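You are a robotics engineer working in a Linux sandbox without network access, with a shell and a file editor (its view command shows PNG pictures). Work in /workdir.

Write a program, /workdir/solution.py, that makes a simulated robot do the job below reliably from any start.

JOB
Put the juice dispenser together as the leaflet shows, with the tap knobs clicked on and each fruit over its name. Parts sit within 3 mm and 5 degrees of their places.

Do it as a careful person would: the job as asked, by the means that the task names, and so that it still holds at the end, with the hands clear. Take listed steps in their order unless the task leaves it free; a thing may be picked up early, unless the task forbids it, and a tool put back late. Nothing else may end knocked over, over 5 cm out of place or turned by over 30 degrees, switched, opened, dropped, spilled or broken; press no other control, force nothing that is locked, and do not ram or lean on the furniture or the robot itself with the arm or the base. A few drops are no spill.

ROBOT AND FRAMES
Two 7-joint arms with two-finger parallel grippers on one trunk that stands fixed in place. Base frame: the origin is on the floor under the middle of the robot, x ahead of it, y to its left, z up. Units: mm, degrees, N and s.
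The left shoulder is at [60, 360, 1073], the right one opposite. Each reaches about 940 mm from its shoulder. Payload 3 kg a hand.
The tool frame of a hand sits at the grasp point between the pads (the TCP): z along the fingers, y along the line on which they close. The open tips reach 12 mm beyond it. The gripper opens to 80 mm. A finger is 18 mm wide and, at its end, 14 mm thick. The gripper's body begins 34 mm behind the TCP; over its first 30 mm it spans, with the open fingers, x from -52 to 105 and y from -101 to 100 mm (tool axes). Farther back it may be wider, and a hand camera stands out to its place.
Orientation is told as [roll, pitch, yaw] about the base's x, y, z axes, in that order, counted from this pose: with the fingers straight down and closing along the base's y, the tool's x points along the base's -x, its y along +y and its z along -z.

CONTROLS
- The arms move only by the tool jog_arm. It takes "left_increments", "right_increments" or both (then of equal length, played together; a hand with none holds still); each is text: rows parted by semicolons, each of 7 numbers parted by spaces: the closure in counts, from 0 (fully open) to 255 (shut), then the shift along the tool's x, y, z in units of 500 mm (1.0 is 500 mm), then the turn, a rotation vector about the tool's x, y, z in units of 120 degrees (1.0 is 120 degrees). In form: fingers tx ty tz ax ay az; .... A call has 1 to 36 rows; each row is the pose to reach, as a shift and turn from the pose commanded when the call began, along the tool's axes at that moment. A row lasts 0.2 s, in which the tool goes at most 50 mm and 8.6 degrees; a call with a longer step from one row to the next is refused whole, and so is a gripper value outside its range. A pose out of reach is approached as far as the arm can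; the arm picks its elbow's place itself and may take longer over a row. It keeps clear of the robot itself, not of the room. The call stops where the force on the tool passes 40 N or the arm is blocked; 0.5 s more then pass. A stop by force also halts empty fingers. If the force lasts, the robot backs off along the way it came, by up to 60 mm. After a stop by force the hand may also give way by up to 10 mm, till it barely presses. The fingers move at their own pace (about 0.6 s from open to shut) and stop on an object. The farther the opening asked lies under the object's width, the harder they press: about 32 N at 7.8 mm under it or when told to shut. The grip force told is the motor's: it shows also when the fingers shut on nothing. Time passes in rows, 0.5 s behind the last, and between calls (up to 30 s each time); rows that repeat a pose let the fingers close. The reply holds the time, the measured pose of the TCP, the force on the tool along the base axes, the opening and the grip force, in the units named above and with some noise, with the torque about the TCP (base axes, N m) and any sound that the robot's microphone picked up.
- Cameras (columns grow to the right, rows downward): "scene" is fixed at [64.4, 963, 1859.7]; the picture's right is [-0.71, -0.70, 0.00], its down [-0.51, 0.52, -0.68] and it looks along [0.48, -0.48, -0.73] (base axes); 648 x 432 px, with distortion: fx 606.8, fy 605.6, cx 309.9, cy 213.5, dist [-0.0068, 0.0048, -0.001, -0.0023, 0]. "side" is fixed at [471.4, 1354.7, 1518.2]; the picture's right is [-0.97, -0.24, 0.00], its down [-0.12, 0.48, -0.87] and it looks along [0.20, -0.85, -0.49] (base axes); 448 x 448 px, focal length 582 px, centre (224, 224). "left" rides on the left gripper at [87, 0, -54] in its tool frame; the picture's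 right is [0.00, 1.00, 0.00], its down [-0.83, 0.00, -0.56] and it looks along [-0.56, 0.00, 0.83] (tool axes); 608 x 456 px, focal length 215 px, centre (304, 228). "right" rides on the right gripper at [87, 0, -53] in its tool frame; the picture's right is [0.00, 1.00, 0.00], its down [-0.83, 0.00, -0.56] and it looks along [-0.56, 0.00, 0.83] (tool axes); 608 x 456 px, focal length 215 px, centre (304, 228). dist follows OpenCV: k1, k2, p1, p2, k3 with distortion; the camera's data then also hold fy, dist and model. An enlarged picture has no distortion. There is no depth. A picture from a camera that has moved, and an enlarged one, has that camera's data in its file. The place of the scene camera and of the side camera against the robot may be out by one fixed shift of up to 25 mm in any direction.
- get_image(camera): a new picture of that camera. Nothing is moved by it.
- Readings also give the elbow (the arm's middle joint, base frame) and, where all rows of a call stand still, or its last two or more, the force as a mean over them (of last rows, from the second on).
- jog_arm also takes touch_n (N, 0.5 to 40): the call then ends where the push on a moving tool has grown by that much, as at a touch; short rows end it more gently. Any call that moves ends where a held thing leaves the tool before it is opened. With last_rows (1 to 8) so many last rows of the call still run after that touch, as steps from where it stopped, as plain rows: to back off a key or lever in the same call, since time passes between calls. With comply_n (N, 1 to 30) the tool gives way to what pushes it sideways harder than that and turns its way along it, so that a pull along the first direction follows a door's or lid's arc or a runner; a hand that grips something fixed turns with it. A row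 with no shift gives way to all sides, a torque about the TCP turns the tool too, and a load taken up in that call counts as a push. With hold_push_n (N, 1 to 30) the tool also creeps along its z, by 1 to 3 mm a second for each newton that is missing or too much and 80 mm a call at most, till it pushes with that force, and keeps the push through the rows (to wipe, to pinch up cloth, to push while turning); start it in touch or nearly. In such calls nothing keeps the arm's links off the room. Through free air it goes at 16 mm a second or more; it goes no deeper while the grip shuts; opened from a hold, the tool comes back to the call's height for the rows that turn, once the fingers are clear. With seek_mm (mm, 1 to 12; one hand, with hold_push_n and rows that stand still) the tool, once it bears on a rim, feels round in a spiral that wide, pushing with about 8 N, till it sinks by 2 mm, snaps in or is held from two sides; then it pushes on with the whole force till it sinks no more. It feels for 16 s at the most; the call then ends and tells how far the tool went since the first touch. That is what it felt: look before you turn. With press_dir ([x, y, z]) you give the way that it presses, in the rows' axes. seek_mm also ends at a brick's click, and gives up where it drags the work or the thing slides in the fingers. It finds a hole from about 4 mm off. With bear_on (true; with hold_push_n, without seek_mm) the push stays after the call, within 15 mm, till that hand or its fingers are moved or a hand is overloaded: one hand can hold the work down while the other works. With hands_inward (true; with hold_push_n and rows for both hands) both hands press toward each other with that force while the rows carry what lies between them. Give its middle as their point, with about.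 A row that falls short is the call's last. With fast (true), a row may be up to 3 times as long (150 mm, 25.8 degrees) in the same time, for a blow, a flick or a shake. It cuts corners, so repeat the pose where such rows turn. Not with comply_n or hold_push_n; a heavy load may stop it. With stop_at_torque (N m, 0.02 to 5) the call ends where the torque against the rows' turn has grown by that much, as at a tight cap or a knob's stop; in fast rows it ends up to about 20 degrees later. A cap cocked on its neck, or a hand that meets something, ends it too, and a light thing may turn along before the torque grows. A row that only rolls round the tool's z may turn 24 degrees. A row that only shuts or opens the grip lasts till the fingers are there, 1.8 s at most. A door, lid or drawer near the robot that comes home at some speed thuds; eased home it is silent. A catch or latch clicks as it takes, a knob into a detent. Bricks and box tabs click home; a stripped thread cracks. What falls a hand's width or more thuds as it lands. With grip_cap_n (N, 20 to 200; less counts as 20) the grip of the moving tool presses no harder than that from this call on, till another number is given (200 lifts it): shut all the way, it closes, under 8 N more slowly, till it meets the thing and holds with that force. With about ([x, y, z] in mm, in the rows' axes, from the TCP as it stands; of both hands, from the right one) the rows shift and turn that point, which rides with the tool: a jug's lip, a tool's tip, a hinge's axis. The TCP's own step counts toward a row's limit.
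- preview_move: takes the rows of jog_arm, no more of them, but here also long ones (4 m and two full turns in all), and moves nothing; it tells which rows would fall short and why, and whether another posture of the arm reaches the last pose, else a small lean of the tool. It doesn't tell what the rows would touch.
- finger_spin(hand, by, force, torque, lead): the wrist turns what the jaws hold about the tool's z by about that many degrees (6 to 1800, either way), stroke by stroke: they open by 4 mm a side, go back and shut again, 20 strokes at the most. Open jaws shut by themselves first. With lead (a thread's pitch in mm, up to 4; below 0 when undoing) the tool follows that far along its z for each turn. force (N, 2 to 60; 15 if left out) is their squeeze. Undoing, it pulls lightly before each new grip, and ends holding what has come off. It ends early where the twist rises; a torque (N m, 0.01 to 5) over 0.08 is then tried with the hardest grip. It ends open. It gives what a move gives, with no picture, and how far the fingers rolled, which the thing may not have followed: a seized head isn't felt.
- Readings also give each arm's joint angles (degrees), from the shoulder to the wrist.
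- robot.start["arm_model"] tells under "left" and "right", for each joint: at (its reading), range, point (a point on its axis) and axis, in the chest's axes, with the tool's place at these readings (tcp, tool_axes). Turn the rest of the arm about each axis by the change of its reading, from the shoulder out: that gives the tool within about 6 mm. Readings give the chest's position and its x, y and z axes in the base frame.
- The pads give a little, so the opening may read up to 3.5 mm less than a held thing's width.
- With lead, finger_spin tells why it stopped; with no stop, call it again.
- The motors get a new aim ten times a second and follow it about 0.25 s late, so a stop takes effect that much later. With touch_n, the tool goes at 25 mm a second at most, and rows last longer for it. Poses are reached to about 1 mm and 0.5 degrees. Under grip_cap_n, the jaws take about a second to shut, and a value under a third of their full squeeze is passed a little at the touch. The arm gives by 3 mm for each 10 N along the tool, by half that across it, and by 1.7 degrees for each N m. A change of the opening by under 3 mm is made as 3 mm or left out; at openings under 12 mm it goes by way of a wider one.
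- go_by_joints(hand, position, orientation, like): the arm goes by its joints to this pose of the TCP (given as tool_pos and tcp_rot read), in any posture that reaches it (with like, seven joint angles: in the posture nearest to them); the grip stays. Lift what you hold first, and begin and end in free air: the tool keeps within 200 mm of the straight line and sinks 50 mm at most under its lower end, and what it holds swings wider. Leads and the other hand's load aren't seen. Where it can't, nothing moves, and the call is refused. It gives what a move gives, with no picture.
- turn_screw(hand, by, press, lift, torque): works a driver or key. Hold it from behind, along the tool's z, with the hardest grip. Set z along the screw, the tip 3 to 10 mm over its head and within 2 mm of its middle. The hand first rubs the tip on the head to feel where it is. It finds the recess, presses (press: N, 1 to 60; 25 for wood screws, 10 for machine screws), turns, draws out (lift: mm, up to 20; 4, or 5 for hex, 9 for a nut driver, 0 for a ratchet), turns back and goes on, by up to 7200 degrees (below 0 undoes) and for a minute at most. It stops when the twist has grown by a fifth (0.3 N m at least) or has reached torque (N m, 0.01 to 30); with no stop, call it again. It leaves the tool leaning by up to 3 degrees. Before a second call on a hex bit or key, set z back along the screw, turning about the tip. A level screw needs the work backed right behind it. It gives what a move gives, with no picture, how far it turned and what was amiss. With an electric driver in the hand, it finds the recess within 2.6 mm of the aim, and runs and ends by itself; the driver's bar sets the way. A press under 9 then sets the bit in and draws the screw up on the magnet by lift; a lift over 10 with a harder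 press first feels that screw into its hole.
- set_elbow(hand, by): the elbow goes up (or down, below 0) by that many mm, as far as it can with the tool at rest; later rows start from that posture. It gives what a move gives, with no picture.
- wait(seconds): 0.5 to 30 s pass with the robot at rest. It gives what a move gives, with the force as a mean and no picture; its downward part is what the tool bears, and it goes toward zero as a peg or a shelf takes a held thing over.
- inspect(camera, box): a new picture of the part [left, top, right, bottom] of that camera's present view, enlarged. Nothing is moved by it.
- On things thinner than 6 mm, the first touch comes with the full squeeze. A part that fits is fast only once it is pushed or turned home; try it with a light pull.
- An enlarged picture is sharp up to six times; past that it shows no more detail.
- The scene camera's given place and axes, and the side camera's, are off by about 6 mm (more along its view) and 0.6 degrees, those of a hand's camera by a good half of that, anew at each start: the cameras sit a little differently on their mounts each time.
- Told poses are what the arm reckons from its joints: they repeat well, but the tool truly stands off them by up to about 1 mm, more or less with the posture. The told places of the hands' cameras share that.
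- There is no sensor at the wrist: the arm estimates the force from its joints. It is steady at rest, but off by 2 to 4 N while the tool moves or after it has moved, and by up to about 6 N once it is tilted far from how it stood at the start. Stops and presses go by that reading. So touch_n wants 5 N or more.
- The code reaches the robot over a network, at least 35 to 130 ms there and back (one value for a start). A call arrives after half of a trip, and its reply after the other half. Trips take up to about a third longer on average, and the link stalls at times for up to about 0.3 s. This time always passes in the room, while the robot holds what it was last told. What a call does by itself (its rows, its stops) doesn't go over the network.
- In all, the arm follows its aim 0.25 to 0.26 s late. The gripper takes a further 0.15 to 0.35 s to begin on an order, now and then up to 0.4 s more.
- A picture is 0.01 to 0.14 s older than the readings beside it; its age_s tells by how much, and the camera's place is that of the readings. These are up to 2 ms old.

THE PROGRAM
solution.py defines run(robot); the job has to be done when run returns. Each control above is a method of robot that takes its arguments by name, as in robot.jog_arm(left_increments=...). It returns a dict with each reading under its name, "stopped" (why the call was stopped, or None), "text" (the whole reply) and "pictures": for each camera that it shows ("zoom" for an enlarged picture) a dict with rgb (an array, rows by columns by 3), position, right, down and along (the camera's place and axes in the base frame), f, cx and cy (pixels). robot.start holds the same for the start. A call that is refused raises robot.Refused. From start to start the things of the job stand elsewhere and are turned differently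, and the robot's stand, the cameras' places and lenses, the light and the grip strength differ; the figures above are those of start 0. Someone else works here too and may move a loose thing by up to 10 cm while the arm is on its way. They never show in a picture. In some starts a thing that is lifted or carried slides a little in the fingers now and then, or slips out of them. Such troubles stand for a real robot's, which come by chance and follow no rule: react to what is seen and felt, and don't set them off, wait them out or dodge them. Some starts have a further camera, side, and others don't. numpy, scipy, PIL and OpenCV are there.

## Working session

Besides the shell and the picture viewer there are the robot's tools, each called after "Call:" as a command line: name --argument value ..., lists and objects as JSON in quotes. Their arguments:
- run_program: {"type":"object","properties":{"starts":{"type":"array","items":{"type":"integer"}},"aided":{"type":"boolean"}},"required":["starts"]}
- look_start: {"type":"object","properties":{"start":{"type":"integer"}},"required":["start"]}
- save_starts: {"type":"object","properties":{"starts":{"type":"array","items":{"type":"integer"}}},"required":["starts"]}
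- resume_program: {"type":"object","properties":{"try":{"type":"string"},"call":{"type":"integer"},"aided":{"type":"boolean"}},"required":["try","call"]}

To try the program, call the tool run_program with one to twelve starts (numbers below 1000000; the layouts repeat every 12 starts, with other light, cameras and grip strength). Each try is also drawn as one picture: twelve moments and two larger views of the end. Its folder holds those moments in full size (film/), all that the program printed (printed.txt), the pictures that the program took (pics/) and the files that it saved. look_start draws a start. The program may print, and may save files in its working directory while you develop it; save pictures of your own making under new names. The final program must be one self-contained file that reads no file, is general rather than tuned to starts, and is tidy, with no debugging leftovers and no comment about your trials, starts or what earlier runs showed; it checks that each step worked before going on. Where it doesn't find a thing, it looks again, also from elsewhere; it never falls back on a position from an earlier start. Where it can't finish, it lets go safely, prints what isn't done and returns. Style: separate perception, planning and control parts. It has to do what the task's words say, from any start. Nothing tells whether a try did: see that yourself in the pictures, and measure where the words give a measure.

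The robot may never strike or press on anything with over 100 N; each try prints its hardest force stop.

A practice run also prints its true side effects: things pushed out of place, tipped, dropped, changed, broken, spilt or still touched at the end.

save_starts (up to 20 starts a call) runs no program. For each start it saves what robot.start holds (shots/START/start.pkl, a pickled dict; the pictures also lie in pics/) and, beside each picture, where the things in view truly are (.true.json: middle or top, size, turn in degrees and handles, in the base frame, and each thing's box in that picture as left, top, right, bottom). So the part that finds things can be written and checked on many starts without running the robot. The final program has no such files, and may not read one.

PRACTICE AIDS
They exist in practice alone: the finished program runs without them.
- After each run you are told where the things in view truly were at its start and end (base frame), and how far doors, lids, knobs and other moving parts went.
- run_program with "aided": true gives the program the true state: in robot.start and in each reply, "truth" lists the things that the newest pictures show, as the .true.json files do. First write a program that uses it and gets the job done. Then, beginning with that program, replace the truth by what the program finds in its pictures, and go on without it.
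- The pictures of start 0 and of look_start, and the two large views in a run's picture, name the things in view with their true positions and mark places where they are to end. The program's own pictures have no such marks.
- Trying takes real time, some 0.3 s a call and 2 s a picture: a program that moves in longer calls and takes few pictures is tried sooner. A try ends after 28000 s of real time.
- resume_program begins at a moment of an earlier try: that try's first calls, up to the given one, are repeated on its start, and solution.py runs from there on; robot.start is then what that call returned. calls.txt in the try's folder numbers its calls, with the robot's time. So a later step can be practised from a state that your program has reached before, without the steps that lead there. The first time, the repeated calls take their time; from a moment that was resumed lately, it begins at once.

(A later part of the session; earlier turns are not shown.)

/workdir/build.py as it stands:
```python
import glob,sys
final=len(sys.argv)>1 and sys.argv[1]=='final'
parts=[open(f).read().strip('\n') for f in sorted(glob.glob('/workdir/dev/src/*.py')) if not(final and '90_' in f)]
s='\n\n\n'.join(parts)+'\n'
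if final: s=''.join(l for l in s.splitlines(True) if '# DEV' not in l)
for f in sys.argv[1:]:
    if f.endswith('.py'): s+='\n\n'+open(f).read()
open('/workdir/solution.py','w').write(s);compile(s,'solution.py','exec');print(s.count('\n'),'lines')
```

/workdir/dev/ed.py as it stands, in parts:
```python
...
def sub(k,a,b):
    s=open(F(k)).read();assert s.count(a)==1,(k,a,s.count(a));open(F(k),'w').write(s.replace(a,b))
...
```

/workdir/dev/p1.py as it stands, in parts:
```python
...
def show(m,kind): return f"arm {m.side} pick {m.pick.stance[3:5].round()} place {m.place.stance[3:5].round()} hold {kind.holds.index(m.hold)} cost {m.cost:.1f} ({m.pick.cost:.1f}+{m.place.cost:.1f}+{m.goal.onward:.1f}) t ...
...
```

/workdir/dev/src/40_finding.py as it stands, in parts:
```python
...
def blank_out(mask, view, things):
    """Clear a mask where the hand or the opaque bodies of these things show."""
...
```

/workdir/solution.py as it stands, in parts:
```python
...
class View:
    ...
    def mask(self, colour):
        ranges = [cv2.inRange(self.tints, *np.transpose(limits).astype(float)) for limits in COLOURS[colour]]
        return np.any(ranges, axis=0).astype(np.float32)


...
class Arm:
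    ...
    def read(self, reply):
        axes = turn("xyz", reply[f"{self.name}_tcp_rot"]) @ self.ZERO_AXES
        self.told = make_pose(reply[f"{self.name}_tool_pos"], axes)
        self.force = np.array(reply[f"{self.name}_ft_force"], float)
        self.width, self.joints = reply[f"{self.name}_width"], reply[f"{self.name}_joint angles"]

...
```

```bash
cd /workdir && cat dev/src/70_job.py dev/src/90_dev.py; cat dev/drop.py; cat dev/f1.py; cat dev/ed.py
```

```text
# ======================================================================================
# The job
# ======================================================================================


class Job:
    ATTEMPTS = 14
    HIGH_HOVER, LOW_HOVER, SEAT_HOVER = 160.0, 17.0, 22.0
    SEATED, GENTLE_PUSH = 2.2, 9.0
    NUDGES = ((0, 0), (0, 0), (1, 0), (-1, 0), (0, 1), (0, -1), (2, 0), (-2, 0))

    def __init__(self, robot):
        self.troubles = Trouble, robot.Refused
        self.arms = {1: Arm(robot, "left", 1), -1: Arm(robot, "right", -1)}
        self.active = self.arms[1]
        self.scene = None
        self.steps, self.tried = [], []

    def run(self):
        mango_side = self.get_bearings()
        self.steps = [(kind, station) for kind in LEAFLET for station in (1, -1)]
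        self.steps += [(MANGO, mango_side), (LIME, -mango_side)]
        self.survey()
        while self.steps:
            self.do_step(*self.steps[0])
            self.steps.pop(0)
        self.review()

    def review(self):
        """Look at the finished dispenser from the front, in case a later step has disturbed an earlier one."""
        arm = self.use(self.active.side)
        arm.opening = FULL_OPENING
        self.travel(arm, lookout(to_world(self.scene.base, [-270, 0, 340]), 180 * arm.side, -20, arm.side))
        for kinds in ((GRID,), (KNOB,), (LID, *FRUITS)):
            things = [thing for kind in kinds for thing in self.scene.of(kind)]
            view = arm.look(np.vstack([to_world(thing.pose, thing.kind.shape.corners(10)) for thing in things]))
            for thing in things:
                pose = thing.pose
                if not self.scene.track(view, thing, 5) or np.linalg.norm(thing.pose[:3, 3] - pose[:3, 3]) > 5:
                    print(f"Not done: a {thing.kind.name} no longer shows in its place.")

    def finish(self):
        """Put down what is still held and take both hands clear."""
        with contextlib.suppress(*self.troubles):
            self.free_hand(self.active)
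        for arm in self.arms.values():
            with contextlib.suppress(*self.troubles):
                self.park(arm)

    # Getting about

    def travel(self, arm, stance):
        """Bring a hand, with what it holds, over everything to a stance."""
        if self.scene is None:
            return arm.follow([arm.stance, stance])
        arm.follow(Relief(self.scene).route(arm.stance, stance, arm.side, arm.load), 26 if arm.load else 45)

    def park(self, arm):
        stance = rest_stance(arm.stance, arm.side)
        if np.linalg.norm(arm.stance[:3] - stance[:3]) > 20:
            self.travel(arm, stance)
            log("  parked", arm.side, np.round(arm.joints))  # DEV
            arm.untwist()

    def use(self, side):
        """The arm of that side in a plain posture, with the other one out of its way."""
        self.park(self.arms[-side])
        self.active = self.arms[side]
        if self.active.contorted:
            self.park(self.active)
        return self.active

    # Looking round

    def get_bearings(self):
        """Find the base and calibrate both hands on it; give the side of the mango label."""
        guess, mango_side = self.look_for_base()
        bases = {side: self.calibrate(self.use(side), guess) for side in self.arms}
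        self.scene = Scene(nudged(bases[1], difference(bases[-1], bases[1], bases[1]) / 2, bases[1]))
        for side, arm in self.arms.items():
            arm.correction = self.scene.base @ inverse(bases[side])
            log("base", side, bases[side][:3, 3], round(azimuth(bases[side][:3, 0]), 2), arm.camera.grey)  # DEV
        return mango_side

    def look_for_base(self):
        for side, y in ((1, 170), (-1, -120), (1, 420), (-1, -380)):
            arm = self.use(side)
            self.travel(arm, lookout([450, y, 1080], 180 * side, -10, side))
            found = find_base(arm.look())
            if found:
                return found
        raise Trouble("the dispenser's base is nowhere to be seen")

    def calibrate(self, arm, guess):
        side = arm.side
        outward = azimuth(to_world(guess, [0, 50 * side, 0]) - shoulder(side))
        lookouts = [([-325, 70 * side, 310], 180 * side, -10), ([-165, 210 * side, 370], outward + 100 * side, 5),
                    ([-55, 50 * side, 390], outward, 25)]
        for _ in lookouts:
            base_views, pad_views = [], []
            for eye, heading, lean in lookouts:
                stance = lookout(to_world(guess, eye), heading, lean, side)
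                arm.follow([arm.stance, stance, stance])
                base_views.append(arm.look(to_world(guess, BASE.shape.skin(40))))
                pad_views = pad_views or [arm.look(to_world(arm.pose, [[0, y, 0]])) for y in (46, -46)]
            base = calibrate(arm.camera, base_views, pad_views, guess)
            if base is not None:
                return base
            log("calibration failed")  # DEV
            lookouts = lookouts[1:] + lookouts[:1]
        raise Trouble(f"the {arm.name} camera does not show the base clearly")

    def survey(self, near=None, height=350):
        """Look down on the table, place by place, until every part is accounted for."""
        spots = [to_world(self.scene.base, [x, side * y, 0]) for ring in SURVEY_SPOTS for side in (-1, 1)
                 for x, y in ring]
        if near is not None:
            spots = [np.r_[near[:2], self.scene.table]] + sorted(spots, key=lambda spot: np.linalg.norm(spot - near))
        for spot in spots:
            if not self.scene.missing():
                break
            arm = self.use(1 if spot[1] > -60 * self.active.side else -1)
            arm.opening = FULL_OPENING
            eye = to_world(self.scene.base, np.minimum(to_local(self.scene.base, spot), [FARTHEST_LOOKOUT, np.inf, 0]))
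            stance = lookout(eye + height * UP, azimuth(spot - shoulder(arm.side)), 34, arm.side)
            route = Relief(self.scene).route(arm.stance, stance, arm.side)[:-1]
            if arm.can_follow(route):
                arm.follow(route, 45)
                self.scene.refresh(arm.look(spot + lattice([-150, 150], [-210, 210], [0])))
            log("survey", np.round(spot), "missing", [kind.name for kind in self.scene.missing()])  # DEV

    # One step of the leaflet

    def do_step(self, kind, station):
        self.tried, troubled = [], False
        for _ in range(self.ATTEMPTS):
            try:
                if troubled:
                    self.free_hand(self.active)
                    self.survey(near=self.active.stance[:3])
                troubled = False
                log("=====", kind.name, station)  # DEV
                if self.advance(kind, station):
                    return
            except self.troubles as trouble:
                print(f"{kind.name}: {trouble}")
                log("TROUBLE", trouble)  # DEV
                troubled = True
        raise Stuck(f"the {kind.name} would not go into its place")

    def advance(self, kind, station):
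        """Bring a part one move nearer to its seat; True once it is both felt and seen to be there."""
        seat = self.scene.seat(kind, station)
        things = self.at_hand(kind)
        for thing in things:
            offset = to_local(seat, thing.pose[:3, 3])
            if np.hypot(*offset[:2]) < 6 and abs(offset[2]) < kind.entry + 4 and kind.tight:
                return self.push_on(thing, seat)
        thing, move = self.choose(sorted(things, key=lambda thing: -station * thing.pose[1, 3]), seat)
        arm = self.fetch(thing, move)
        if move.goal.onward:
            self.set_down(arm, move.goal)
            return False
        return self.insert(arm, move.goal, seat)

    def at_hand(self, kind):
        """The loose parts of a kind; if none is known, look for one from two heights."""
        for height in (270, 400):
            if not self.scene.loose(kind):
                self.scene.astray = kind
                self.survey(height=height)
        if not self.scene.loose(kind):
            raise Stuck(f"the {kind.name} is nowhere to be seen")
        return self.scene.loose(kind)

    # Taking a part

    def choose(self, things, seat):
        """The first of these parts that a hand can take toward the seat, and the move for it."""
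        for thing in things:
            planner = Planner(self.scene, thing.kind, without=thing)
            moves = planner.plan(thing.pose, shifted(seat, thing.kind.halt * UP))
            for move in sorted(moves, key=lambda move: move.cost + 3 * sum(map(move.is_like, self.tried)))[:20]:
                arm, pick, place = self.use(move.side), move.pick.stance, move.place.stance
                load = Load(thing.kind, move.hold, move.grip, pick)
                log("move", move.side, np.round(pick[:5]), np.round(place[3:5]), round(move.cost, 1), round(move.goal.onward, 1), thing.kind.holds.index(move.hold), move.pick.opening)  # DEV
                if arm.can_follow(planner.relief.route(arm.stance, self.high_over(pick), arm.side), [pick],
                                  planner.relief.route(pick, place, arm.side, load)):
                    return thing, move
        raise Stuck(f"no hand can take the {things[0].kind.name} to its place")

    def high_over(self, stance):
        return raised(stance, max(self.scene.table + self.HIGH_HOVER - stance[2], 70))

    def fetch(self, thing, move):
        """Take up a loose part, looking again from high and from low above it; give the arm that holds it."""
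        arm, kind, planned, pick = self.arms[move.side], thing.kind, thing.pose, move.pick.stance
        arm.opening = move.pick.opening
        self.travel(arm, self.high_over(pick))
        if self.scene.refresh(arm.look(thing.middle + lattice([-130, 130], [-130, 130], [0])), search=False):
            raise Trouble("things have been moved")
        clear = kind.shape.heights(planned).max() + 20 - pick[2]
        arm.go(raised(pick, clear + self.LOW_HOVER))
        if not self.scene.track(arm.look(to_world(planned, kind.shape.corners(12))), thing, 6):
            self.scene.forget(thing)
            raise Trouble("it is no longer where it was")
        log("  track", brief(thing.pose, planned), truth_error(kind, thing.pose))  # DEV
        pick = stance_of(thing.pose @ inverse(planned) @ tool_pose(pick), arm.side)
        if np.abs(pick - move.pick.stance).max() > 6:
            raise Trouble("it lies otherwise than it seemed to")
        self.tried.append(move)
        aside = np.r_[sidestep(thing.pose, move.hold), 0, 0, 0]
        arm.go(raised(pick + aside, clear))
        if arm.lower(pick[2]) > 2.5 or (aside.any() and not arm.feel_along([tool_pose(pick)])):
            raise Trouble("the fingers met something on their way")
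        self.grip(arm, thing, move.hold, lightly=kind.soft)
        arm.follow([raised(arm.stance, 42 if kind.stand else 20)], 11)
        return arm

    def grip(self, arm, thing, hold, lightly=False):
        """Close the jaws on a part; from then on it may turn up anywhere."""
        self.scene.forget(thing)
        self.scene.astray = thing.kind
        arm.set_jaws(hold.width - 16 if lightly else 0)
        log("  grip", arm.width, np.round(arm.joints))  # DEV
        if not lightly and not max(hold.width - 3.5, hold.width / 3) < arm.width < hold.width + 2.5:
            raise Trouble("the fingers did not close on it")
        arm.load = Load(thing.kind, hold, centred(inverse(arm.pose) @ thing.pose, hold), arm.stance)

    # Putting a part down

    def placing(self, arm, goal):
        load = arm.load
        place = handiest(Planner(self.scene, load.kind).places(arm.side, load.hold, load.grip, goal), arm.stance)
        if place is None:
            raise Trouble("it sits too badly in the fingers")
        return place

    def bring_near(self, arm, goal, offset):
        """Carry the held part to an offset from a goal and measure how it sits in the fingers; give the access."""
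        load, place = arm.load, self.placing(arm, goal)
        for measured in (False, True, True):
            if np.abs(place.stance + offset - arm.stance).max() > 10:
                self.travel(arm, place.stance + offset)
            elif measured:
                break
            grip = find_in_hand(arm.look(to_world(arm.load_pose, load.kind.shape.corners(8))), load, arm.width)
            if grip is None:
                raise Trouble("it does not show between the fingers")
            log("  in hand", brief(grip, load.grip), truth_error(load.kind, arm.pose @ grip))  # DEV
            load.grip = grip
            place = self.placing(arm, goal)
        return place

    def set_down(self, arm, goal):
        """Leave the held part at a stopover, to take it anew."""
        kind, place = arm.load.kind, self.bring_near(arm, goal, raised(np.zeros(6), 30))
        arm.go(raised(place.stance, 12))
        arm.lower(place.stance[2] - 1.5, 2)
        self.let_go(arm, place.opening)
        self.scene.refresh(arm.look(goal.pose[:3, 3] + lattice([-110, 110], [-110, 110], [0])))
        self.survey(near=goal.pose[:3, 3])

    def insert(self, arm, goal, seat):
        """Line the held part up with its seat by sight, push it in and let go; True if it is home."""
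        kind = arm.load.kind
        above = kind.entry - kind.halt
        hover = np.r_[self.SEAT_HOVER * (UP - seat[:3, 0] * (kind in AT_WALL)) + above * UP, 0, 0, 0]
        for nudge in self.NUDGES:
            place, offset = self.bring_near(arm, goal, hover), np.zeros(3)
            if kind in CARRIERS:
                view = arm.look(seat[:3, 3] + lattice([-80, 80], [-80, 80], [0]))
                offset = self.scene.carrier_offset(view, kind, seat, (kind.shape, arm.load_pose))
            aim = offset + kind.lead * turn("z", place.stance[3]) @ [*nudge, 0]
            log("  drift", brief(shifted(seat, aim), seat))  # DEV
            stance = place.stance + [*aim, 0, 0, 0]
            arm.go(raised(stance, above + 4), 12)
            log("  above", np.round(arm.joints), truth_error(kind, shifted(seat, (kind.entry + 4) * UP)))  # DEV
            home = self.push_in(arm, shifted(seat, aim), stance)
            if home and kind in WITH_PLAY:
                self.centre(arm, raised(place.stance, 0.7), seat)
            if home or (kind.tight and arm.load_pose[2, 3] - seat[2, 3] < kind.entry - 6):
                self.let_go(arm, place.opening)
                return self.verify(arm, kind, seat, shifted(seat, offset), home and not kind.halt)
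            arm.follow([raised(arm.stance, 8), raised(stance, above + 12), stance + hover], 8)
        raise Trouble("it does not go in")

    @staticmethod
    def centre(arm, stance, seat):
        """Bring a part to the middle of its play; a grid takes its pan there by a stroke either way."""
        if arm.load.kind is GRID:
            arm.feel_along([shifted(tool_pose(stance), stroke * seat[:3, 0]) for stroke in (1.3, -1.3)])
        arm.feel_along([tool_pose(stance)])

    def push_in(self, arm, seat, stance):
        kind, at_rest = arm.load.kind, arm.force[2]
        if kind is GRID and not arm.feel_along(corner_first(tool_pose(stance), kind, seat)):
            return False
        if not kind.soft:
            arm.lower(stance[2], 3)
        return self.push_home(arm, stance[2], at_rest, beyond=0 if kind.halt else 5)

    def push_home(self, arm, level, at_rest, beyond=5):
        """Press the held part onto its seat, harder only once it has entered its fit; True if it is felt there."""
        kind = arm.load.kind
        for force in (self.GENTLE_PUSH, kind.press, min(1.5 * kind.press, 34)) if kind.tight else (kind.press,):
            snapped = arm.press(level, beyond, force, at_rest)
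            gap = arm.pose[2, 3] - level
            if kind is KNOB:
                home = snapped or (force > kind.press and gap < 1.2)
            else:
                home = force >= kind.press and -4 < gap < self.SEATED
            log("  gap", round(gap, 1), snapped)  # DEV
            if home or gap > kind.tight:
                break
        arm.relax()
        return home

    def push_on(self, thing, seat):
        """Take a new grip on a part that stands in its fit, and push it on; True if it is then home."""
        kind, hold, gap = thing.kind, thing.kind.holds[0], thing.pose[2, 3] - seat[2, 3]
        shown, planner = shifted(thing.pose, -gap * UP), Planner(self.scene, kind, without=thing)
        for side in (self.active.side, -self.active.side):
            options = [planner.twisting(tool, side, hold, shown) for tool in grasps(kind, shown, hold)]
            access = handiest(options, self.arms[side].stance)
            if access:
                break
        else:
            raise Stuck(f"there is no room to push the {kind.name} home")
        log("  regrip", np.round(access.stance), round(access.cost, 1), access.opening, round(gap, 1))  # DEV
        arm = self.use(side)
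        arm.opening = access.opening
        self.travel(arm, raised(access.stance, gap + 36))
        arm.go(raised(access.stance, gap + 24))
        if arm.lower(access.stance[2] + gap) > 2.5:
            raise Trouble("the fingers met something on their way")
        at_rest = arm.force[2]
        self.grip(arm, thing, hold)
        home = self.push_home(arm, access.stance[2], at_rest)
        self.let_go(arm, access.opening)
        return self.verify(arm, kind, seat, shown, home)

    def verify(self, arm, kind, seat, shown, felt_home):
        """Note where a part stands on its seat, which this arm sees at the pose shown; True if it is home."""
        corners = to_world(seat, kind.shape.corners(15))
        gap = self.scene.gap(arm.look(np.vstack([corners, corners + kind.tight / 2 * UP])), kind, shown)
        log("  left d", gap, truth_error(kind, seat))  # DEV
        if gap is None:
            raise Trouble("it does not show in its place")
        home = felt_home and gap < 3.5
        self.scene.things.append(Thing(kind, seat if home else shifted(shown, gap * UP), fixed=home))
        self.scene.astray = None
        return home

    @staticmethod
    def let_go(arm, opening):
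        arm.set_jaws(opening)
        arm.load = None
        arm.follow([raised(arm.stance, 15), raised(arm.stance, 55)], 16)

    def free_hand(self, arm):
        """Put a held part back where it was taken, and rise clear of whatever is near the fingers."""
        if arm.load:
            origin = arm.load.origin
            self.travel(arm, raised(origin, 45))
            arm.go(raised(origin, 40))
            arm.lower(origin[2] - 1)
        elif self.scene is None or Relief(self.scene).depth(to_world(arm.pose, hand_points(20)), 24) < -60:
            return
        self.let_go(arm, min(max(arm.width + 12, arm.opening), FULL_OPENING))


def run(robot):
    robot = Recorder(robot)  # DEV
    job = Job(robot)
    robot.job = job  # DEV
    try:
        job.run()
    except (Stuck, *job.troubles) as trouble:
        print(f"Stopped: {trouble}.")
        print("Not done:", ", ".join(kind.name for kind, _ in job.steps) or "everything")
    job.finish()
import pickle, time
np.set_printoptions(precision=2, suppress=True, linewidth=190)
REC = None


def log(*a):
    if REC:
        print(f"{REC.t:6.0f}", *a, file=REC.file)


def brief(pose, ref):
    d = difference(pose, ref, make_pose(ref[:3, 3]))
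    return "d" + str(np.round(d[:3], 1)) + " r" + str(np.round(np.degrees(d[3:]), 1))


def truth_error(kind, pose, fresh=None):
    """truth minus pose"""
    key = {"lime": "topper", "mango": "topper"}.get(kind.name, kind.name.split()[-1])
    pts = to_world(pose, kind.shape.skin(3.))
    mid = to_world(pose, kind.shape.middle)
    c = [t for t in (REC.truth or []) if t["name"].endswith(key)]
    if not c:
        return ""
    t = min(c, key=lambda t: np.linalg.norm(np.array(t["centre"]) - mid))
    if np.linalg.norm(np.array(t["centre"])[:2] - mid[:2]) > 120 and key in ("topper", "piston"):
        return ""
    return f"| truth {np.round(np.r_[t['centre'][:2] - mid[:2], t['foot_top_z'][0] - pts[:, 2].min()], 1)} tilt {t['tilt']} yaw {t['yaw']}"


def note_view(view):
    if not REC:
        return
    j = REC.job
    d = dict(tool=view.tool, mount=view.camera.mount, grey=view.camera.grey, opening=view.opening, picture=REC.picture,
             things=[(t.kind.name, t.pose, t.fixed) for t in j.scene.things] if j.scene else [],
             held=next(((a.load.kind.name, a.load.grip) for a in j.arms.values() if a.load), None), truth=REC.truth)
    pickle.dump(d, REC.views)
    REC.views.flush()
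    log("  #", REC.count)
    REC.count += 1


class Recorder:
    def __init__(self, robot):
        global REC
        REC = self
        self.robot, self.start, self.Refused = robot, robot.start, robot.Refused
        self.file = open("log.txt", "w", buffering=1)
        self.views = open("views.pkl", "wb")
        self.t, self.count, self.truth = 0, 0, None

    def __getattr__(self, name):
        def call(**kw):
            r = getattr(self.robot, name)(**kw)
            self.t = r.get("time", self.t)
            self.truth = r.get("truth") or self.truth
            for k, p in (r.get("pictures") or {}).items():
                self.picture = dict(p, rgb=cv2.imencode(".png", p["rgb"])[1])
            if name == "jog_arm":
                extra = [l for l in r["text"].split("\n") if not l.startswith(("left_", "right_", "chest", "time", "stops so", "left joints", "right joints"))]
                if extra or r["stopped"]:
                    log("    !", str(r["stopped"])[:100], str(extra)[:200])
            if name == "preview_move" and "fall short" in r["text"]:
                log("    preview:", r["text"][:260].replace("\n", " "))
            return r
        return call
DROPS = {PAN: 1, GRID: 1, SEAL: .6, BEARING: 1, BOWL: .25, PADDLE: .7, PISTON: .6, KNOB: 1, LID: .5, MANGO: 1, LIME: 1}
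def run(robot):
    robot = Recorder(robot); job = Job(robot); robot.job = job
    rng = np.random.default_rng(int(abs(sum(robot.start["left_joint angles"]) + sum(robot.start["right_tool_pos"])) * 10))
    state = dict(armed=False)
    travel = job.travel
    def dropping(arm, stance):
        if not (arm.load and state["armed"]):
            return travel(arm, stance)
        state["armed"] = False
        path = [arm.stance]
        route = Relief(job.scene).route(arm.stance, stance, arm.side, arm.load)
        path[0][3] = route[0][3] + wrap(path[0][3] - route[0][3])
        for s in route:
            c = np.abs(s - path[-1]); n = int(max(np.linalg.norm(c[:3]) / 26, (np.hypot(*c[3:5]) + c[5]) / 7.8)) + 1
            path.extend(np.linspace(path[-1], s, n + 1)[1:])
        path += path[-1:] * 3
        k = int(rng.integers(1, len(path) - 5))
        if k > 1: arm.follow(path[1:k], 27)
        kind = arm.load.kind
        log("DROP", kind.name, np.round(to_local(job.scene.base, tool_pose(path[k + 1])[:3, 3])), k, len(path))
        arm.opening = min(arm.load.hold.width + 16, 80); arm.load = None
        with contextlib.suppress(Trouble):
            arm.jog([tool_pose(s) for s in path[k:k + 4]])
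        robot.wait(seconds=2)
        raise Trouble("test drop")
    job.travel = dropping
    look = Arm.look
    def counted(arm, points=None):
        return look(arm, points)
    survey = job.survey
    def short_survey(near=None, height=350):
        refresh, n = job.scene.refresh, [0]
        def counting(view, search=True):
            if n[0] >= 6: raise Stuck("not found in six views")
            n[0] += 1
            return refresh(view, search)
        job.scene.refresh = counting
        try: survey(near, height)
        finally: del job.scene.refresh
    side = job.get_bearings()
    job.survey(); job.survey = short_survey
    failed = set()
    needs = {GRID: PAN, BOWL: SEAL, PADDLE: BEARING, PISTON: BOWL, KNOB: PISTON, LID: BOWL, MANGO: LID, LIME: LID}
    for kind, st in [(k, s) for k in LEAFLET for s in (1, -1)] + [(MANGO, side), (LIME, -side)]:
        if (needs.get(kind), st) in failed or not job.scene.loose(kind):
            failed.add((kind, st)); continue
        state["armed"] = dropped = rng.random() < DROPS[kind]
        try:
            job.do_step(kind, st); result = "ok"
        except Stuck as e:
            result = f"FAILED {e}"; failed.add((kind, st))
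            with contextlib.suppress(Trouble): job.free_hand(job.active)
            for k in job.scene.missing(): k.count = len(job.scene.of(k))
        log("RESULT", kind.name, st, dropped, result)
    job.finish()
exec(open('/workdir/dev/rv.py').read())
def true_near(v,kind,mid=None):
    key={"lime":"topper","mango":"topper"}.get(kind.name,kind.name.split()[-1])
    known=[t.middle for t in v.scene.things if t.kind is kind or (key=='topper' and t.kind in FRUITS)]
    c=[t for t in (v.truth or []) if t['name'].endswith(key) and all(np.linalg.norm(np.array(t['centre'])-k)>30 for k in known)]
    return c[0] if c else None
if sys.argv[0].endswith('f1.py'):
  ims=[]
  for a in sys.argv[1:]:
    run,name,i,j=a.split(':');kind=[k for k in SEARCH_ORDER if k.name.endswith(name)][0];V=[RV(run,int(i)),RV(run,int(j))];sc=V[0].scene
    t=time.time();S=suspects(V,kind,sc.things);T=true_near(V[0],kind);out=[a,'base %.0f'%np.linalg.norm(V[0].eye-V[1].eye),T and (T['centre'],T['tilt']),[s.round().tolist() for s in S[:3]]]
    for m in S[:3]:
        p=find_fallen(V,kind,m,sc.blockers(m))
        if p is not None:
            out+=['->',to_world(p,kind.shape.middle).round(),round(tilt(p)),[round(Outline(v,kind.shape,p,sc.blockers(m)).support(),2).item() for v in V]];ims+=[crop(v,kind.shape,p,240) for v in V];break
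    print(*out,'%.0fs'%(time.time()-t),flush=True)
  if ims: mont(ims,6)
import glob
def F(k): return glob.glob(f'/workdir/dev/src/{k}*.py')[0]
def sub(k,a,b):
    s=open(F(k)).read();assert s.count(a)==1,(k,a,s.count(a));open(F(k),'w').write(s.replace(a,b))
def between(k,a,b,new):
    s=open(F(k)).read();assert s.count(a)==1,(k,a,s.count(a));i=s.index(a);j=s.index(b,i+1) if b else len(s);open(F(k),'w').write(s[:i]+new+s[j:])
```

```bash
cd /workdir && diff -r dev/src_024 dev/src | head -220; cat dev/rv.py; cat dev/ds.py; nproc; free -g; ls
```

```text
diff -r dev/src_024/10_geometry.py dev/src/10_geometry.py
114a115,116
>     opaque = True
> 
diff -r dev/src_024/20_models.py dev/src/20_models.py
167a168
> WORK_SPACE = Box((-260, 300), (-660, 660), (-25, 330))
209c210,211
< FRUITS, SLIDING = (MANGO, LIME), (PAN, GRID)
---
> FRUITS, AT_WALL = (MANGO, LIME), (PAN, GRID)
> WITH_PLAY = (*AT_WALL, LID, *FRUITS)
218d219
<     fallen: bool = False
diff -r dev/src_024/30_edges.py dev/src/30_edges.py
16c16
< VIVID = ("blue", "red", "green", "orange")
---
> VIVID, PALE = ("blue", "red", "green", "orange"), ("white", "clear", "steel")
122a123
>         self.grain = np.c_[self.normals ** 2 @ [1, -1], 2 * self.normals.prod(1)]
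148,151c149,152
<     def support(self):
<         """The share of the silhouette that lies on a like-directed edge of the picture."""
<         if self.outer.sum() < 6:
<             return 0.0
---
>     def hits(self):
>         """Which samples lie on a like-directed edge of the picture."""
>         if not len(self.points):
>             return np.zeros(0, bool)
154d154
<         nx, ny = self.normals.T
156,157c156,160
<         aligned = grain[:, 0] * (nx * nx - ny * ny) + grain[:, 1] * 2 * nx * ny > 0.7
<         return ((np.abs(offsets) < slack) & (weights > 0.1) & aligned)[self.outer].mean()
---
>         return (np.abs(offsets) < slack) & (weights > 0.1) & ((grain * self.grain).sum(1) > 0.7)
> 
>     def support(self):
>         """The share of the silhouette that the picture bears out."""
>         return self.hits()[self.outer].mean() if self.outer.sum() >= 6 else 0.0
172,173c175
<     nx, ny = outline.normals[some].T
<     merit = (sample(grain, pixels) * np.c_[nx * nx - ny * ny, 2 * nx * ny]).sum((1, 2))
---
>     merit = (sample(grain, pixels) * outline.grain[some]).sum((1, 2))
diff -r dev/src_024/40_finding.py dev/src/40_finding.py
11c11
<     return [np.array([m["m10"], m["m01"]]) / m["m00"] for m in moments[:count] if m["m00"] > 30]
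---
>     return [(np.array([m["m10"], m["m01"]]) / m["m00"], m["m00"]) for m in moments[:count] if m["m00"] > 30]
23c23
<     for mango, lime in itertools.product(blobs(view.mask("orange"), 2), blobs(view.mask("green"), 2)):
---
>     for (mango, _), (lime, _) in itertools.product(blobs(view.mask("orange"), 2), blobs(view.mask("green"), 2)):
96,99d95
< def best_shown(view, shape, poses, blockers):
<     return max(poses, key=lambda pose: Outline(view, shape, pose, blockers).support())
< 
< 
108,121c104
<     return best_shown(view, kind.shape, poses, blockers)
< 
< 
< def propped(view, shape, guess, blockers):
<     """The pose of a fallen thing, which may lean on others, if that fits clearly better than the guess."""
<     frame, poses = make_pose(to_world(guess, shape.middle)), []
<     for tilts in ((0, 0), (14, 0), (-14, 0), (0, 14), (0, -14)):
<         pose = nudged(guess, np.radians([0, 0, 0, *tilts, 0]), frame)
<         for reach in (5, 2):
<             pose = fit([view], shape, pose, [4, 4, shape.span / 40, 6, 6, 6], reach, blockers)
<         poses.append(pose)
<     best = best_shown(view, shape, poses, blockers)
<     gain = Outline(view, shape, best, blockers).support() - Outline(view, shape, guess, blockers).support()
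<     return best if gain > 0.1 else guess
---
>     return max(poses, key=lambda pose: Outline(view, kind.shape, pose, blockers).support())
147,151c130,132
< def free_mask(view, kind, things):
<     """Pixels of a thing's colour that are not accounted for by the hand or by known things."""
<     mask = view.mask(kind.colour)
<     rivals = [(t.kind.shape, t.pose) for t in things if kind.colour not in VIVID or t.kind is kind]
<     for shape, pose in rivals + [(jaws_shape(view.opening), view.tool)]:
---
> def blank_out(mask, view, things):
>     """Clear a mask where the hand or the opaque bodies of these things show."""
>     for shape, pose in [(jaws_shape(view.opening), view.tool), *((thing.kind.shape, thing.pose) for thing in things)]:
153,156c134,136
<             corners = to_world(pose, solid.skin(15))
<             if getattr(solid, "opaque", True) or kind.colour == "white":
<                 hull = cv2.convexHull(np.clip(view.project(corners), -2e4, 2e4).astype(np.int32))
<                 cv2.fillConvexPoly(mask, hull, 0)
---
>             if solid.opaque:
>                 pixels = np.clip(view.project(to_world(pose, solid.skin(15))), -2e4, 2e4)
>                 cv2.fillConvexPoly(mask, cv2.convexHull(pixels.round().astype(np.int32)), 0)
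159a140,145
> def free_mask(view, kind, things):
>     """Pixels of a thing's colour that are not accounted for by the hand or by known things."""
>     rivals = [thing for thing in things if kind.colour not in VIVID or thing.kind is kind]
>     return blank_out(view.mask(kind.colour), view, rivals)
> 
> 
209,210c195,272
< class Scene:
<     """What stands where. The base sets the table's level and the places of the parts.
---
> def stray_masks(view, kind, things):
>     """Masks in which a fallen thing may stand out: by its colour, or by edges that nothing known accounts for."""
>     base, scale = things[0], view.scale(view.on_level(view.centre, things[0].pose[2, 3]))
> 
>     def morph(mask, operation, size):
>         return cv2.morphologyEx(mask, operation, cv2.getStructuringElement(cv2.MORPH_ELLIPSE, (int(size * scale) | 1,) * 2))
> 
>     if kind.colour not in PALE:
>         rivals = [thing for thing in things[1:] if kind.colour not in VIVID or thing.kind is kind]
>         return [morph(blank_out(view.mask(kind.colour), view, rivals), cv2.MORPH_OPEN, 12 if kind.colour == "dark" else 6 if kind is BEARING else 2)]
>     edges = (np.linalg.norm(view.grain, axis=2) > 0.55).astype(np.float32)
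>     for thing in things:
>         for pixel in Outline(view, thing.kind.shape, thing.pose).pixels:
>             cv2.circle(edges, pixel.round().astype(int), 4, 0, -1)
>     busy = morph(morph(blank_out(edges, view, things[1:]), cv2.MORPH_CLOSE, 8), cv2.MORPH_OPEN, 9)
>     return [morph(blank_out(view.mask("steel"), view, things), cv2.MORPH_OPEN, 3), busy]
> 
> 
> def suspects(views, kind, things):
>     """Points at which two views agree on a patch that could be a fallen thing, the likeliest first."""
>     sides = kind.shape.high - kind.shape.low
>     usual_area, rated = 0.8 * (sides * np.roll(sides, 1)).mean(), []
>     patches = [[blob for mask in stray_masks(view, kind, things) for blob in blobs(mask, 12)] for view in views]
>     for pair in itertools.product(*patches):
>         first, second = (view.rays(centre) for view, (centre, _) in zip(views, pair))
>         depths, miss = np.linalg.lstsq(np.c_[first, -second], views[1].eye - views[0].eye, rcond=None)[:2]
>         middle = views[0].eye + depths[0] * first
>         sizes = [area / view.scale(middle) ** 2 / usual_area for view, (_, area) in zip(views, pair)]
>         if WORK_SPACE.distance(to_local(things[0].pose, middle)) < 0:
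>             rated.append((np.sqrt(miss.sum()) / (2 + kind.shape.span / 12) + np.abs(np.log(sizes)).sum(), middle))
>     points = []
>     for misfit, middle in sorted(rated, key=lambda rating: rating[0]):
>         if misfit < 3.5 and all(np.linalg.norm(middle - point) > kind.shape.span / 2 for point in points):
>             log("  suspect", round(misfit, 1), np.round(middle))  # DEV
>             points.append(middle)
>     return points
> 
> 
> def attitudes(kind, lean):
>     """The orientations, about 15 degrees apart, of a thing whose axis leans by this angle."""
>     yaws = np.linspace(0, 360, max(round(24 * np.sin(np.radians(lean))), 1), endpoint=False)
>     return turn("zyz", lattice(np.arange(0, max(kind.period, 1), 15), [lean], yaws))
> 
> 
> def rough_poses(view, kind, middle):
>     """For each lean of its axis, the few poses near a point at which a thing agrees best with a view."""
>     shape, scale = kind.shape, view.scale(middle)
>     grain = cv2.GaussianBlur(view.grain, (0, 0), scale * shape.span / 28)
>     grain /= np.linalg.norm(grain, axis=2, keepdims=True) + 0.15
>     shifts = lattice(*[np.linspace(-1, 1, 13) * scale * (2 + shape.span / 5)] * 2)
>     colour = view.mask(kind.colour)
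>     for lean in np.arange(0, 91 if kind.two_way else 181, 22.5):
>         rated = []
>         for axes in attitudes(kind, lean):
>             pose = make_pose(middle - axes @ shape.middle, axes)
>             outline = Outline(view, shape, pose)
>             if len(outline.points):
>                 some = slice(None, None, len(outline.points) // 120 + 1)
>                 merits = (sample(grain, outline.pixels[some] + shifts[:, None]) * outline.grain[some]).sum(2).mean(1)
>                 merits += 0.4 * sample(colour, view.project(to_world(pose, probes(kind))) + shifts[:, None]).mean(1)
>                 rated.append((merits.max(), shifted(pose, view.pose[:3, :2] @ shifts[merits.argmax()] / scale)))
>         yield from (pose for _, pose in sorted(rated, key=lambda rating: -rating[0])[:4])
> 
> 
> def find_fallen(views, kind, middle, blockers):
>     """The pose of a thing that lies anyhow near a point, as two views show it, or None."""
>     shape, best, best_merit = kind.shape, None, 0
>     sight = Rotation.align_vectors([middle - views[0].eye], [UP])[0].as_matrix()
>     for pose in rough_poses(views[0], kind, middle):
>         pose = scan(views[1], shape, pose, [0, 0, 5 + shape.span / 3, 0, 0, 0], blockers, make_pose(middle, sight))
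>         for reach in (2 + shape.span / 12, 1 + shape.span / 30, 1):
>             pose = fit(views, shape, pose, [5, 5, 5, 8, 8, 8], reach, blockers)
>         outlines = [Outline(view, shape, pose, blockers) for view in views]
>         merit = sum((outline.hits() - 0.2 - 0.2 * outline.outer).sum() for outline in outlines)
>         if merit > best_merit and min(outline.support() * min(2.5 * outline.shown, 1) for outline in outlines) > 0.55:
>             best, best_merit = pose, merit
>     return best
> 
212,213c274,275
<     A missing part of the kind that is astray is looked for in every pose in which it may have fallen.
<     """
---
> class Scene:
>     """What stands where. The base sets the table's level and the places of the parts."""
221d282
<         self.astray = None
243,244d303
<         if thing.fallen:
<             pose = propped(view, kind.shape, pose, blockers)
273,282c332,334
<     def drifts(self, view, kind, seat, held):
<         """How the base and the part that bears a seat show shifted in a view, through small errors of the arm or that part."""
<         blockers = self.blockers(seat[:3, 3], self.things[0]) + [held]
<         base = fit([view], BASE.shape, self.base, [1.5, 1.5, 0.05, 0, 0, 0.3], 2.5, blockers, seat)
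<         drift = base @ inverse(self.base)
<         log("  base drift", brief(drift @ seat, seat), round(Outline(view, BASE.shape, base, blockers).support(), 2))  # DEV
<         carriers = [thing for thing in self.of(CARRIERS.get(kind)) if thing.fixed]
<         if not carriers:
<             return drift, drift
<         carrier = min(carriers, key=lambda thing: np.linalg.norm(thing.middle - seat[:3, 3]))
---
>     def carrier_offset(self, view, kind, seat, held):
>         """How far the part that bears a seat stands off its place, as a mean of what is seen and expected."""
>         carrier = min(self.of(CARRIERS[kind]), key=lambda thing: np.linalg.norm(thing.middle - seat[:3, 3]))
284,285c336,337
<         pose = fit([view], carrier.kind.shape, drift @ carrier.pose, [1, 1, 0, 0, 0, 0], 2, blockers, seat)
<         return drift, pose @ inverse(carrier.pose)
---
>         pose = fit([view], carrier.kind.shape, carrier.pose, [1.5, 1.5, 0, 0, 0, 0], 2.5, blockers)
>         return 0.7 * (pose[:3, 3] - carrier.pose[:3, 3])
308,318d359
<     def fallen_seeds(self, view, kind):
exec(open('/workdir/dev/dv.py').read())
KN={k.name:k for k in SEARCH_ORDER+[BASE]}
import functools
@functools.lru_cache(maxsize=3)
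def recs(run):
    out=[]
    with open(f'/workdir/runs/{run}/views.pkl','rb') as f:
        try:
            while 1: out.append(pickle.load(f))
        except Exception: pass
    return out
def RV(run,i):
    d=recs(run)[i];p=dict(d['picture'],rgb=cv2.imdecode(d['picture']['rgb'],1))
    v=View(p,Camera(d['mount'],d['grey']),d['tool'][:3,3],d['opening']);v.tool=d['tool'];v.meta=p;v.rec=d;v.truth=d['truth']
    if d['things']:
        v.scene=Scene(d['things'][0][1]);v.scene.things=[Thing(KN[n],q,f) for n,q,f in d['things']]
    v.held=Thing(KN[d['held'][0]],d['held'][1]) if d['held'] else None
    return v
def over(v):
    it=[(t.kind.shape,t.pose) for t in getattr(v,'scene',Scene(np.eye(4))).things]
    if v.held: it.append((v.held.kind.shape,v.tool@v.held.pose))
    im=v.meta['rgb'].copy()
    for sh,pose in it:
        o=Outline(v,sh,pose,[b for b in it if b[1] is not pose])
        for p,f in zip(o.pixels,o.outer): cv2.circle(im,(int(p[0]*8),int(p[1]*8)),6,(255,0,255) if f else (0,255,255),-1,cv2.LINE_AA,3)
    return im
if sys.argv[0].endswith('rv.py'):
    ims=[];raw='raw' in sys.argv
    for a in sys.argv[1:]:
        if a=='raw': continue
        if '_' in a: run=a;continue
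        v=RV(run,int(a));im=v.meta['rgb'].copy() if raw else over(v);cv2.putText(im,a,(4,20),0,.7,(255,255,255),2);ims.append(im)
    mont(ims,min(len(ims),2 if len(ims) in(2,4) else 3 if len(ims)<10 else 4),size=(1500,1150))
def crop(v,shape,p,n=360,over=True,pad=1.25,blockers=()):
    px=v.project(to_world(p,shape.skin(10.)));c=(px.min(0)+px.max(0))/2;r=np.ptp(px,axis=0).max()/2*pad;k=n/2/r
    im=cv2.warpAffine(v.meta['rgb'],np.array([[k,0,n/2-k*c[0]],[0,k,n/2-k*c[1]]]),(n,n),flags=cv2.INTER_CUBIC)
    if over:
        o=Outline(v,shape,p,blockers)
        for q,f in zip((o.pixels-c)*k+n/2,o.outer): cv2.circle(im,(int(q[0]*8),int(q[1]*8)),6,(255,0,255) if f else (0,255,255),-1,cv2.LINE_AA,3)
    return im
def fixm(v):
    m=v.camera.mount;v.camera.mount=nudged(m,np.r_[.63,0,.82,0,np.radians(-.15),0],make_pose(m[:3,3]));return v
import re,glob,sys
sq=lambda s:re.sub(r'\s+',' ',s).replace('. ',' ').replace('.]',']').replace('[ ','[').replace(' ]',']').strip()
for f in sorted(sum((glob.glob(f'/workdir/runs/{r}*/log.txt') for r in sys.argv[1:] if r!='all'),[])):
    print(f.split('/')[-2]);ev=[];ok=[]
    for l in open(f):
        if m:=re.search(r'  # (\d+)',l): i=int(m[1])
        elif m:=re.search(r'DROP .*(\[.*\])',l): ev=[sq(m[1])+f' #{i+1}']
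        elif m:=re.search(r'found (.*?) ([\d.]+) \[.*?\] (\d+) ?(\| truth (\[.*?\]) tilt (\d+))?',l): ev.append(f'F:{m[1].split()[-1]} {m[2]} t{m[3]}'+(f'/{m[6]}' if m[4] else ''))
        elif m:=re.search(r'TROUBLE (.*)',l):
            if m[1]!='test drop': ev.append('!'+' '.join(m[1].split()[1:4]))
        elif 'grip' in l and 'regrip' not in l: ev.append('g')
        elif m:=re.search(r'RESULT (.*) (-?1) (True|False) (.*)',l):
            if m[4]=='ok' and not any(e[0]=='!' for e in ev) and 'all' not in sys.argv:
                if m[3]=='True': ok.append(m[1]+' '+','.join(e.split()[-1] for e in ev if e[0]=='F'))
            else: print('  ',l.split()[0],m[1],m[2],m[4][:18],'|',' '.join(ev[:9]),'...'*(len(ev)>9))
            ev=[]
    print('   clean:',ok)
2
               total        used        free      shared  buff/cache   available
Mem:               3           0           3           0           0           3
Swap:              0           0           0
build.py
dev
lg.sh
mont.py
pics
runs
shots
showtrue.py
sl.sh
solution.py
start0
```

```bash
cd /workdir && python3 - <<'E'
exec(open('dev/ed.py').read())
sub('40','''def blank_out(mask, view, things):
    """Clear a mask where the hand or the opaque bodies of these things show."""''','''def blank_out(mask, view, things, glass=False):
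    """Clear a mask where the hand or these things show; their glass counts only if asked for."""''')
sub('40','''            if solid.opaque:
                pixels''','''            if solid.opaque or glass:
                pixels''')
sub('40','''    return blank_out(view.mask(kind.colour), view, rivals)


def colour_seeds''','''    return blank_out(view.mask(kind.colour), view, rivals, glass=kind.colour == "white")


def colour_seeds''')
E
python3 build.py final && grep -n "log(\|note_view\|Recorder" solution.py
```

```text
1992 lines
605:        logs = np.log((self.rgb + 4) / self.camera.grey)
946:            rated.append((np.sqrt(miss.sum()) / (2 + kind.shape.span / 12) + np.abs(np.log(sizes)).sum(), middle))
```

Call:
run_program --starts '[24,31]'

```text
start 24: the program ran to its end; ended at 1277 s after 703 calls; force stops 0; side effects: none; picture: runs/026_start24/film.png
truly, at the start (base frame, mm): drip pan middle [611.0, 303.0, 751.0], turned -87.0 degrees; drip grid middle [597.0, 377.0, 754.0], turned -91.0 degrees; bowl seal middle [592.0, 452.0, 746.0], turned -98.0 degrees; paddle bearing middle [697.0, 594.0, 748.0], turned -63.0 degrees; dispenser bowl middle [826.0, 340.0, 802.0], turned -90.0 degrees; stirring paddle middle [705.0, 503.0, 790.0], turned -95.0 degrees; bowl lid middle [843.0, 516.0, 756.0], turned -74.0 degrees; tap piston middle [713.0, 405.0, 769.0], turned -90.0 degrees; mango topper middle [757.0, -205.0, 787.0], turned -90.0 degrees; drip pan middle [625.0, -101.0, 751.0], turned -108.0 degrees; drip grid middle [635.0, -201.0, 754.0], turned -76.0 degrees; bowl seal middle [645.0, -277.0, 746.0], turned -91.0 degrees; paddle bearing middle [640.0, -384.0, 748.0], turned -67.0 degrees; dispenser bowl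 middle [826.0, -140.0, 802.0], turned -90.0 degrees; stirring paddle middle [727.0, -309.0, 790.0], turned -94.0 degrees; bowl lid middle [852.0, -312.0, 756.0], turned -90.0 degrees
truly, at the end (base frame, mm): drip pan middle [661.0, 171.0, 757.0], turned -90.0 degrees; drip grid middle [661.0, 171.0, 764.0], turned -90.0 degrees; bowl seal middle [775.0, 172.0, 876.0], turned -115.0 degrees; paddle bearing middle [776.0, 172.0, 928.0], turned -89.0 degrees; dispenser bowl middle [752.0, 171.0, 932.0], turned -89.0 degrees; stirring paddle middle [775.0, 171.0, 939.0], turned -90.0 degrees; bowl lid middle [775.0, 171.0, 1004.0], turned -104.0 degrees; tap piston middle [681.0, 171.0, 909.0], turned -90.0 degrees; mango topper middle [775.0, 171.0, 1032.0], turned -75.0 degrees; drip pan middle [660.0, 28.0, 757.0], turned -90.0 degrees; drip grid middle [659.0, 28.0, 764.0], turned -90.0 degrees; bowl seal middle [775.0, 28.0, 876.0], turned -93.0 degrees; dispenser bowl middle [751.0, 28.0, 932.0], turned -91.0 degrees; stirring paddle middle [775.0, 27.0, 939.0], turned -90.0 degrees; bowl lid middle [774.0, 27.0, 1004.0], turned -60.0 degrees; tap piston middle [680.0, 29.0, 908.0], turned -105.0 degrees
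drip grid: it slipped out of the fingers

start 31: the program ran to its end; ended at 1077 s after 622 calls; force stops 0; side effects: none; picture: runs/026_start31/film.png
truly, at the start (base frame, mm): drip pan middle [619.0, 396.0, 751.0], turned -88.0 degrees; drip grid middle [634.0, 470.0, 754.0], turned -89.0 degrees; bowl seal middle [617.0, 546.0, 746.0], turned -107.0 degrees; paddle bearing middle [741.0, 707.0, 748.0], turned -123.0 degrees; dispenser bowl middle [826.0, 440.0, 802.0], turned -90.0 degrees; stirring paddle middle [712.0, 614.0, 790.0], turned -104.0 degrees; bowl lid middle [901.0, 613.0, 756.0], turned -94.0 degrees; tap piston middle [713.0, 505.0, 769.0], turned -90.0 degrees; mango topper middle [757.0, -105.0, 787.0], turned -90.0 degrees; drip pan middle [633.0, -9.0, 751.0], turned -90.0 degrees; drip grid middle [625.0, -81.0, 754.0], turned -88.0 degrees; bowl seal middle [611.0, -184.0, 746.0], turned -88.0 degrees; paddle bearing middle [598.0, -253.0, 748.0], turned -58.0 degrees; dispenser bowl middle [826.0, -40.0, 802.0], turned -90.0 degrees; stirring paddle middle [709.0, -203.0, 790.0], turned -72.0 degrees; bowl lid middle [877.0, -210.0, 756.0], turned -58.0 degrees
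truly, at the end (base frame, mm): drip pan middle [659.0, 271.0, 757.0], turned -90.0 degrees; drip grid middle [659.0, 271.0, 764.0], turned -90.0 degrees; bowl seal middle [775.0, 271.0, 877.0], turned -108.0 degrees; paddle bearing middle [776.0, 272.0, 928.0], turned -137.0 degrees; dispenser bowl middle [751.0, 272.0, 932.0], turned -89.0 degrees; stirring paddle middle [775.0, 271.0, 939.0], turned -90.0 degrees; bowl lid middle [774.0, 272.0, 1004.0], turned -109.0 degrees; tap piston middle [680.0, 271.0, 909.0], turned -87.0 degrees; mango topper middle [954.0, -40.0, 756.0], turned 58.0 degrees; drip pan middle [659.0, 127.0, 757.0], turned -90.0 degrees; drip grid middle [660.0, 127.0, 764.0], turned -90.0 degrees; bowl seal middle [775.0, 128.0, 877.0], turned -60.0 degrees; paddle bearing middle [775.0, 127.0, 928.0], turned 12.0 degrees; dispenser bowl middle [751.0, 127.0, 932.0], turned -89.0 degrees; stirring paddle middle [775.0, 127.0, 939.0], turned -8.0 degrees; bowl lid middle [775.0, 127.0, 1004.0], turned -43.0 degrees
drip grid: it is no longer where it was
mango: it slipped out of the fingers
Stopped: no hand can take the mango to its place.
Not done: mango, lime
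```

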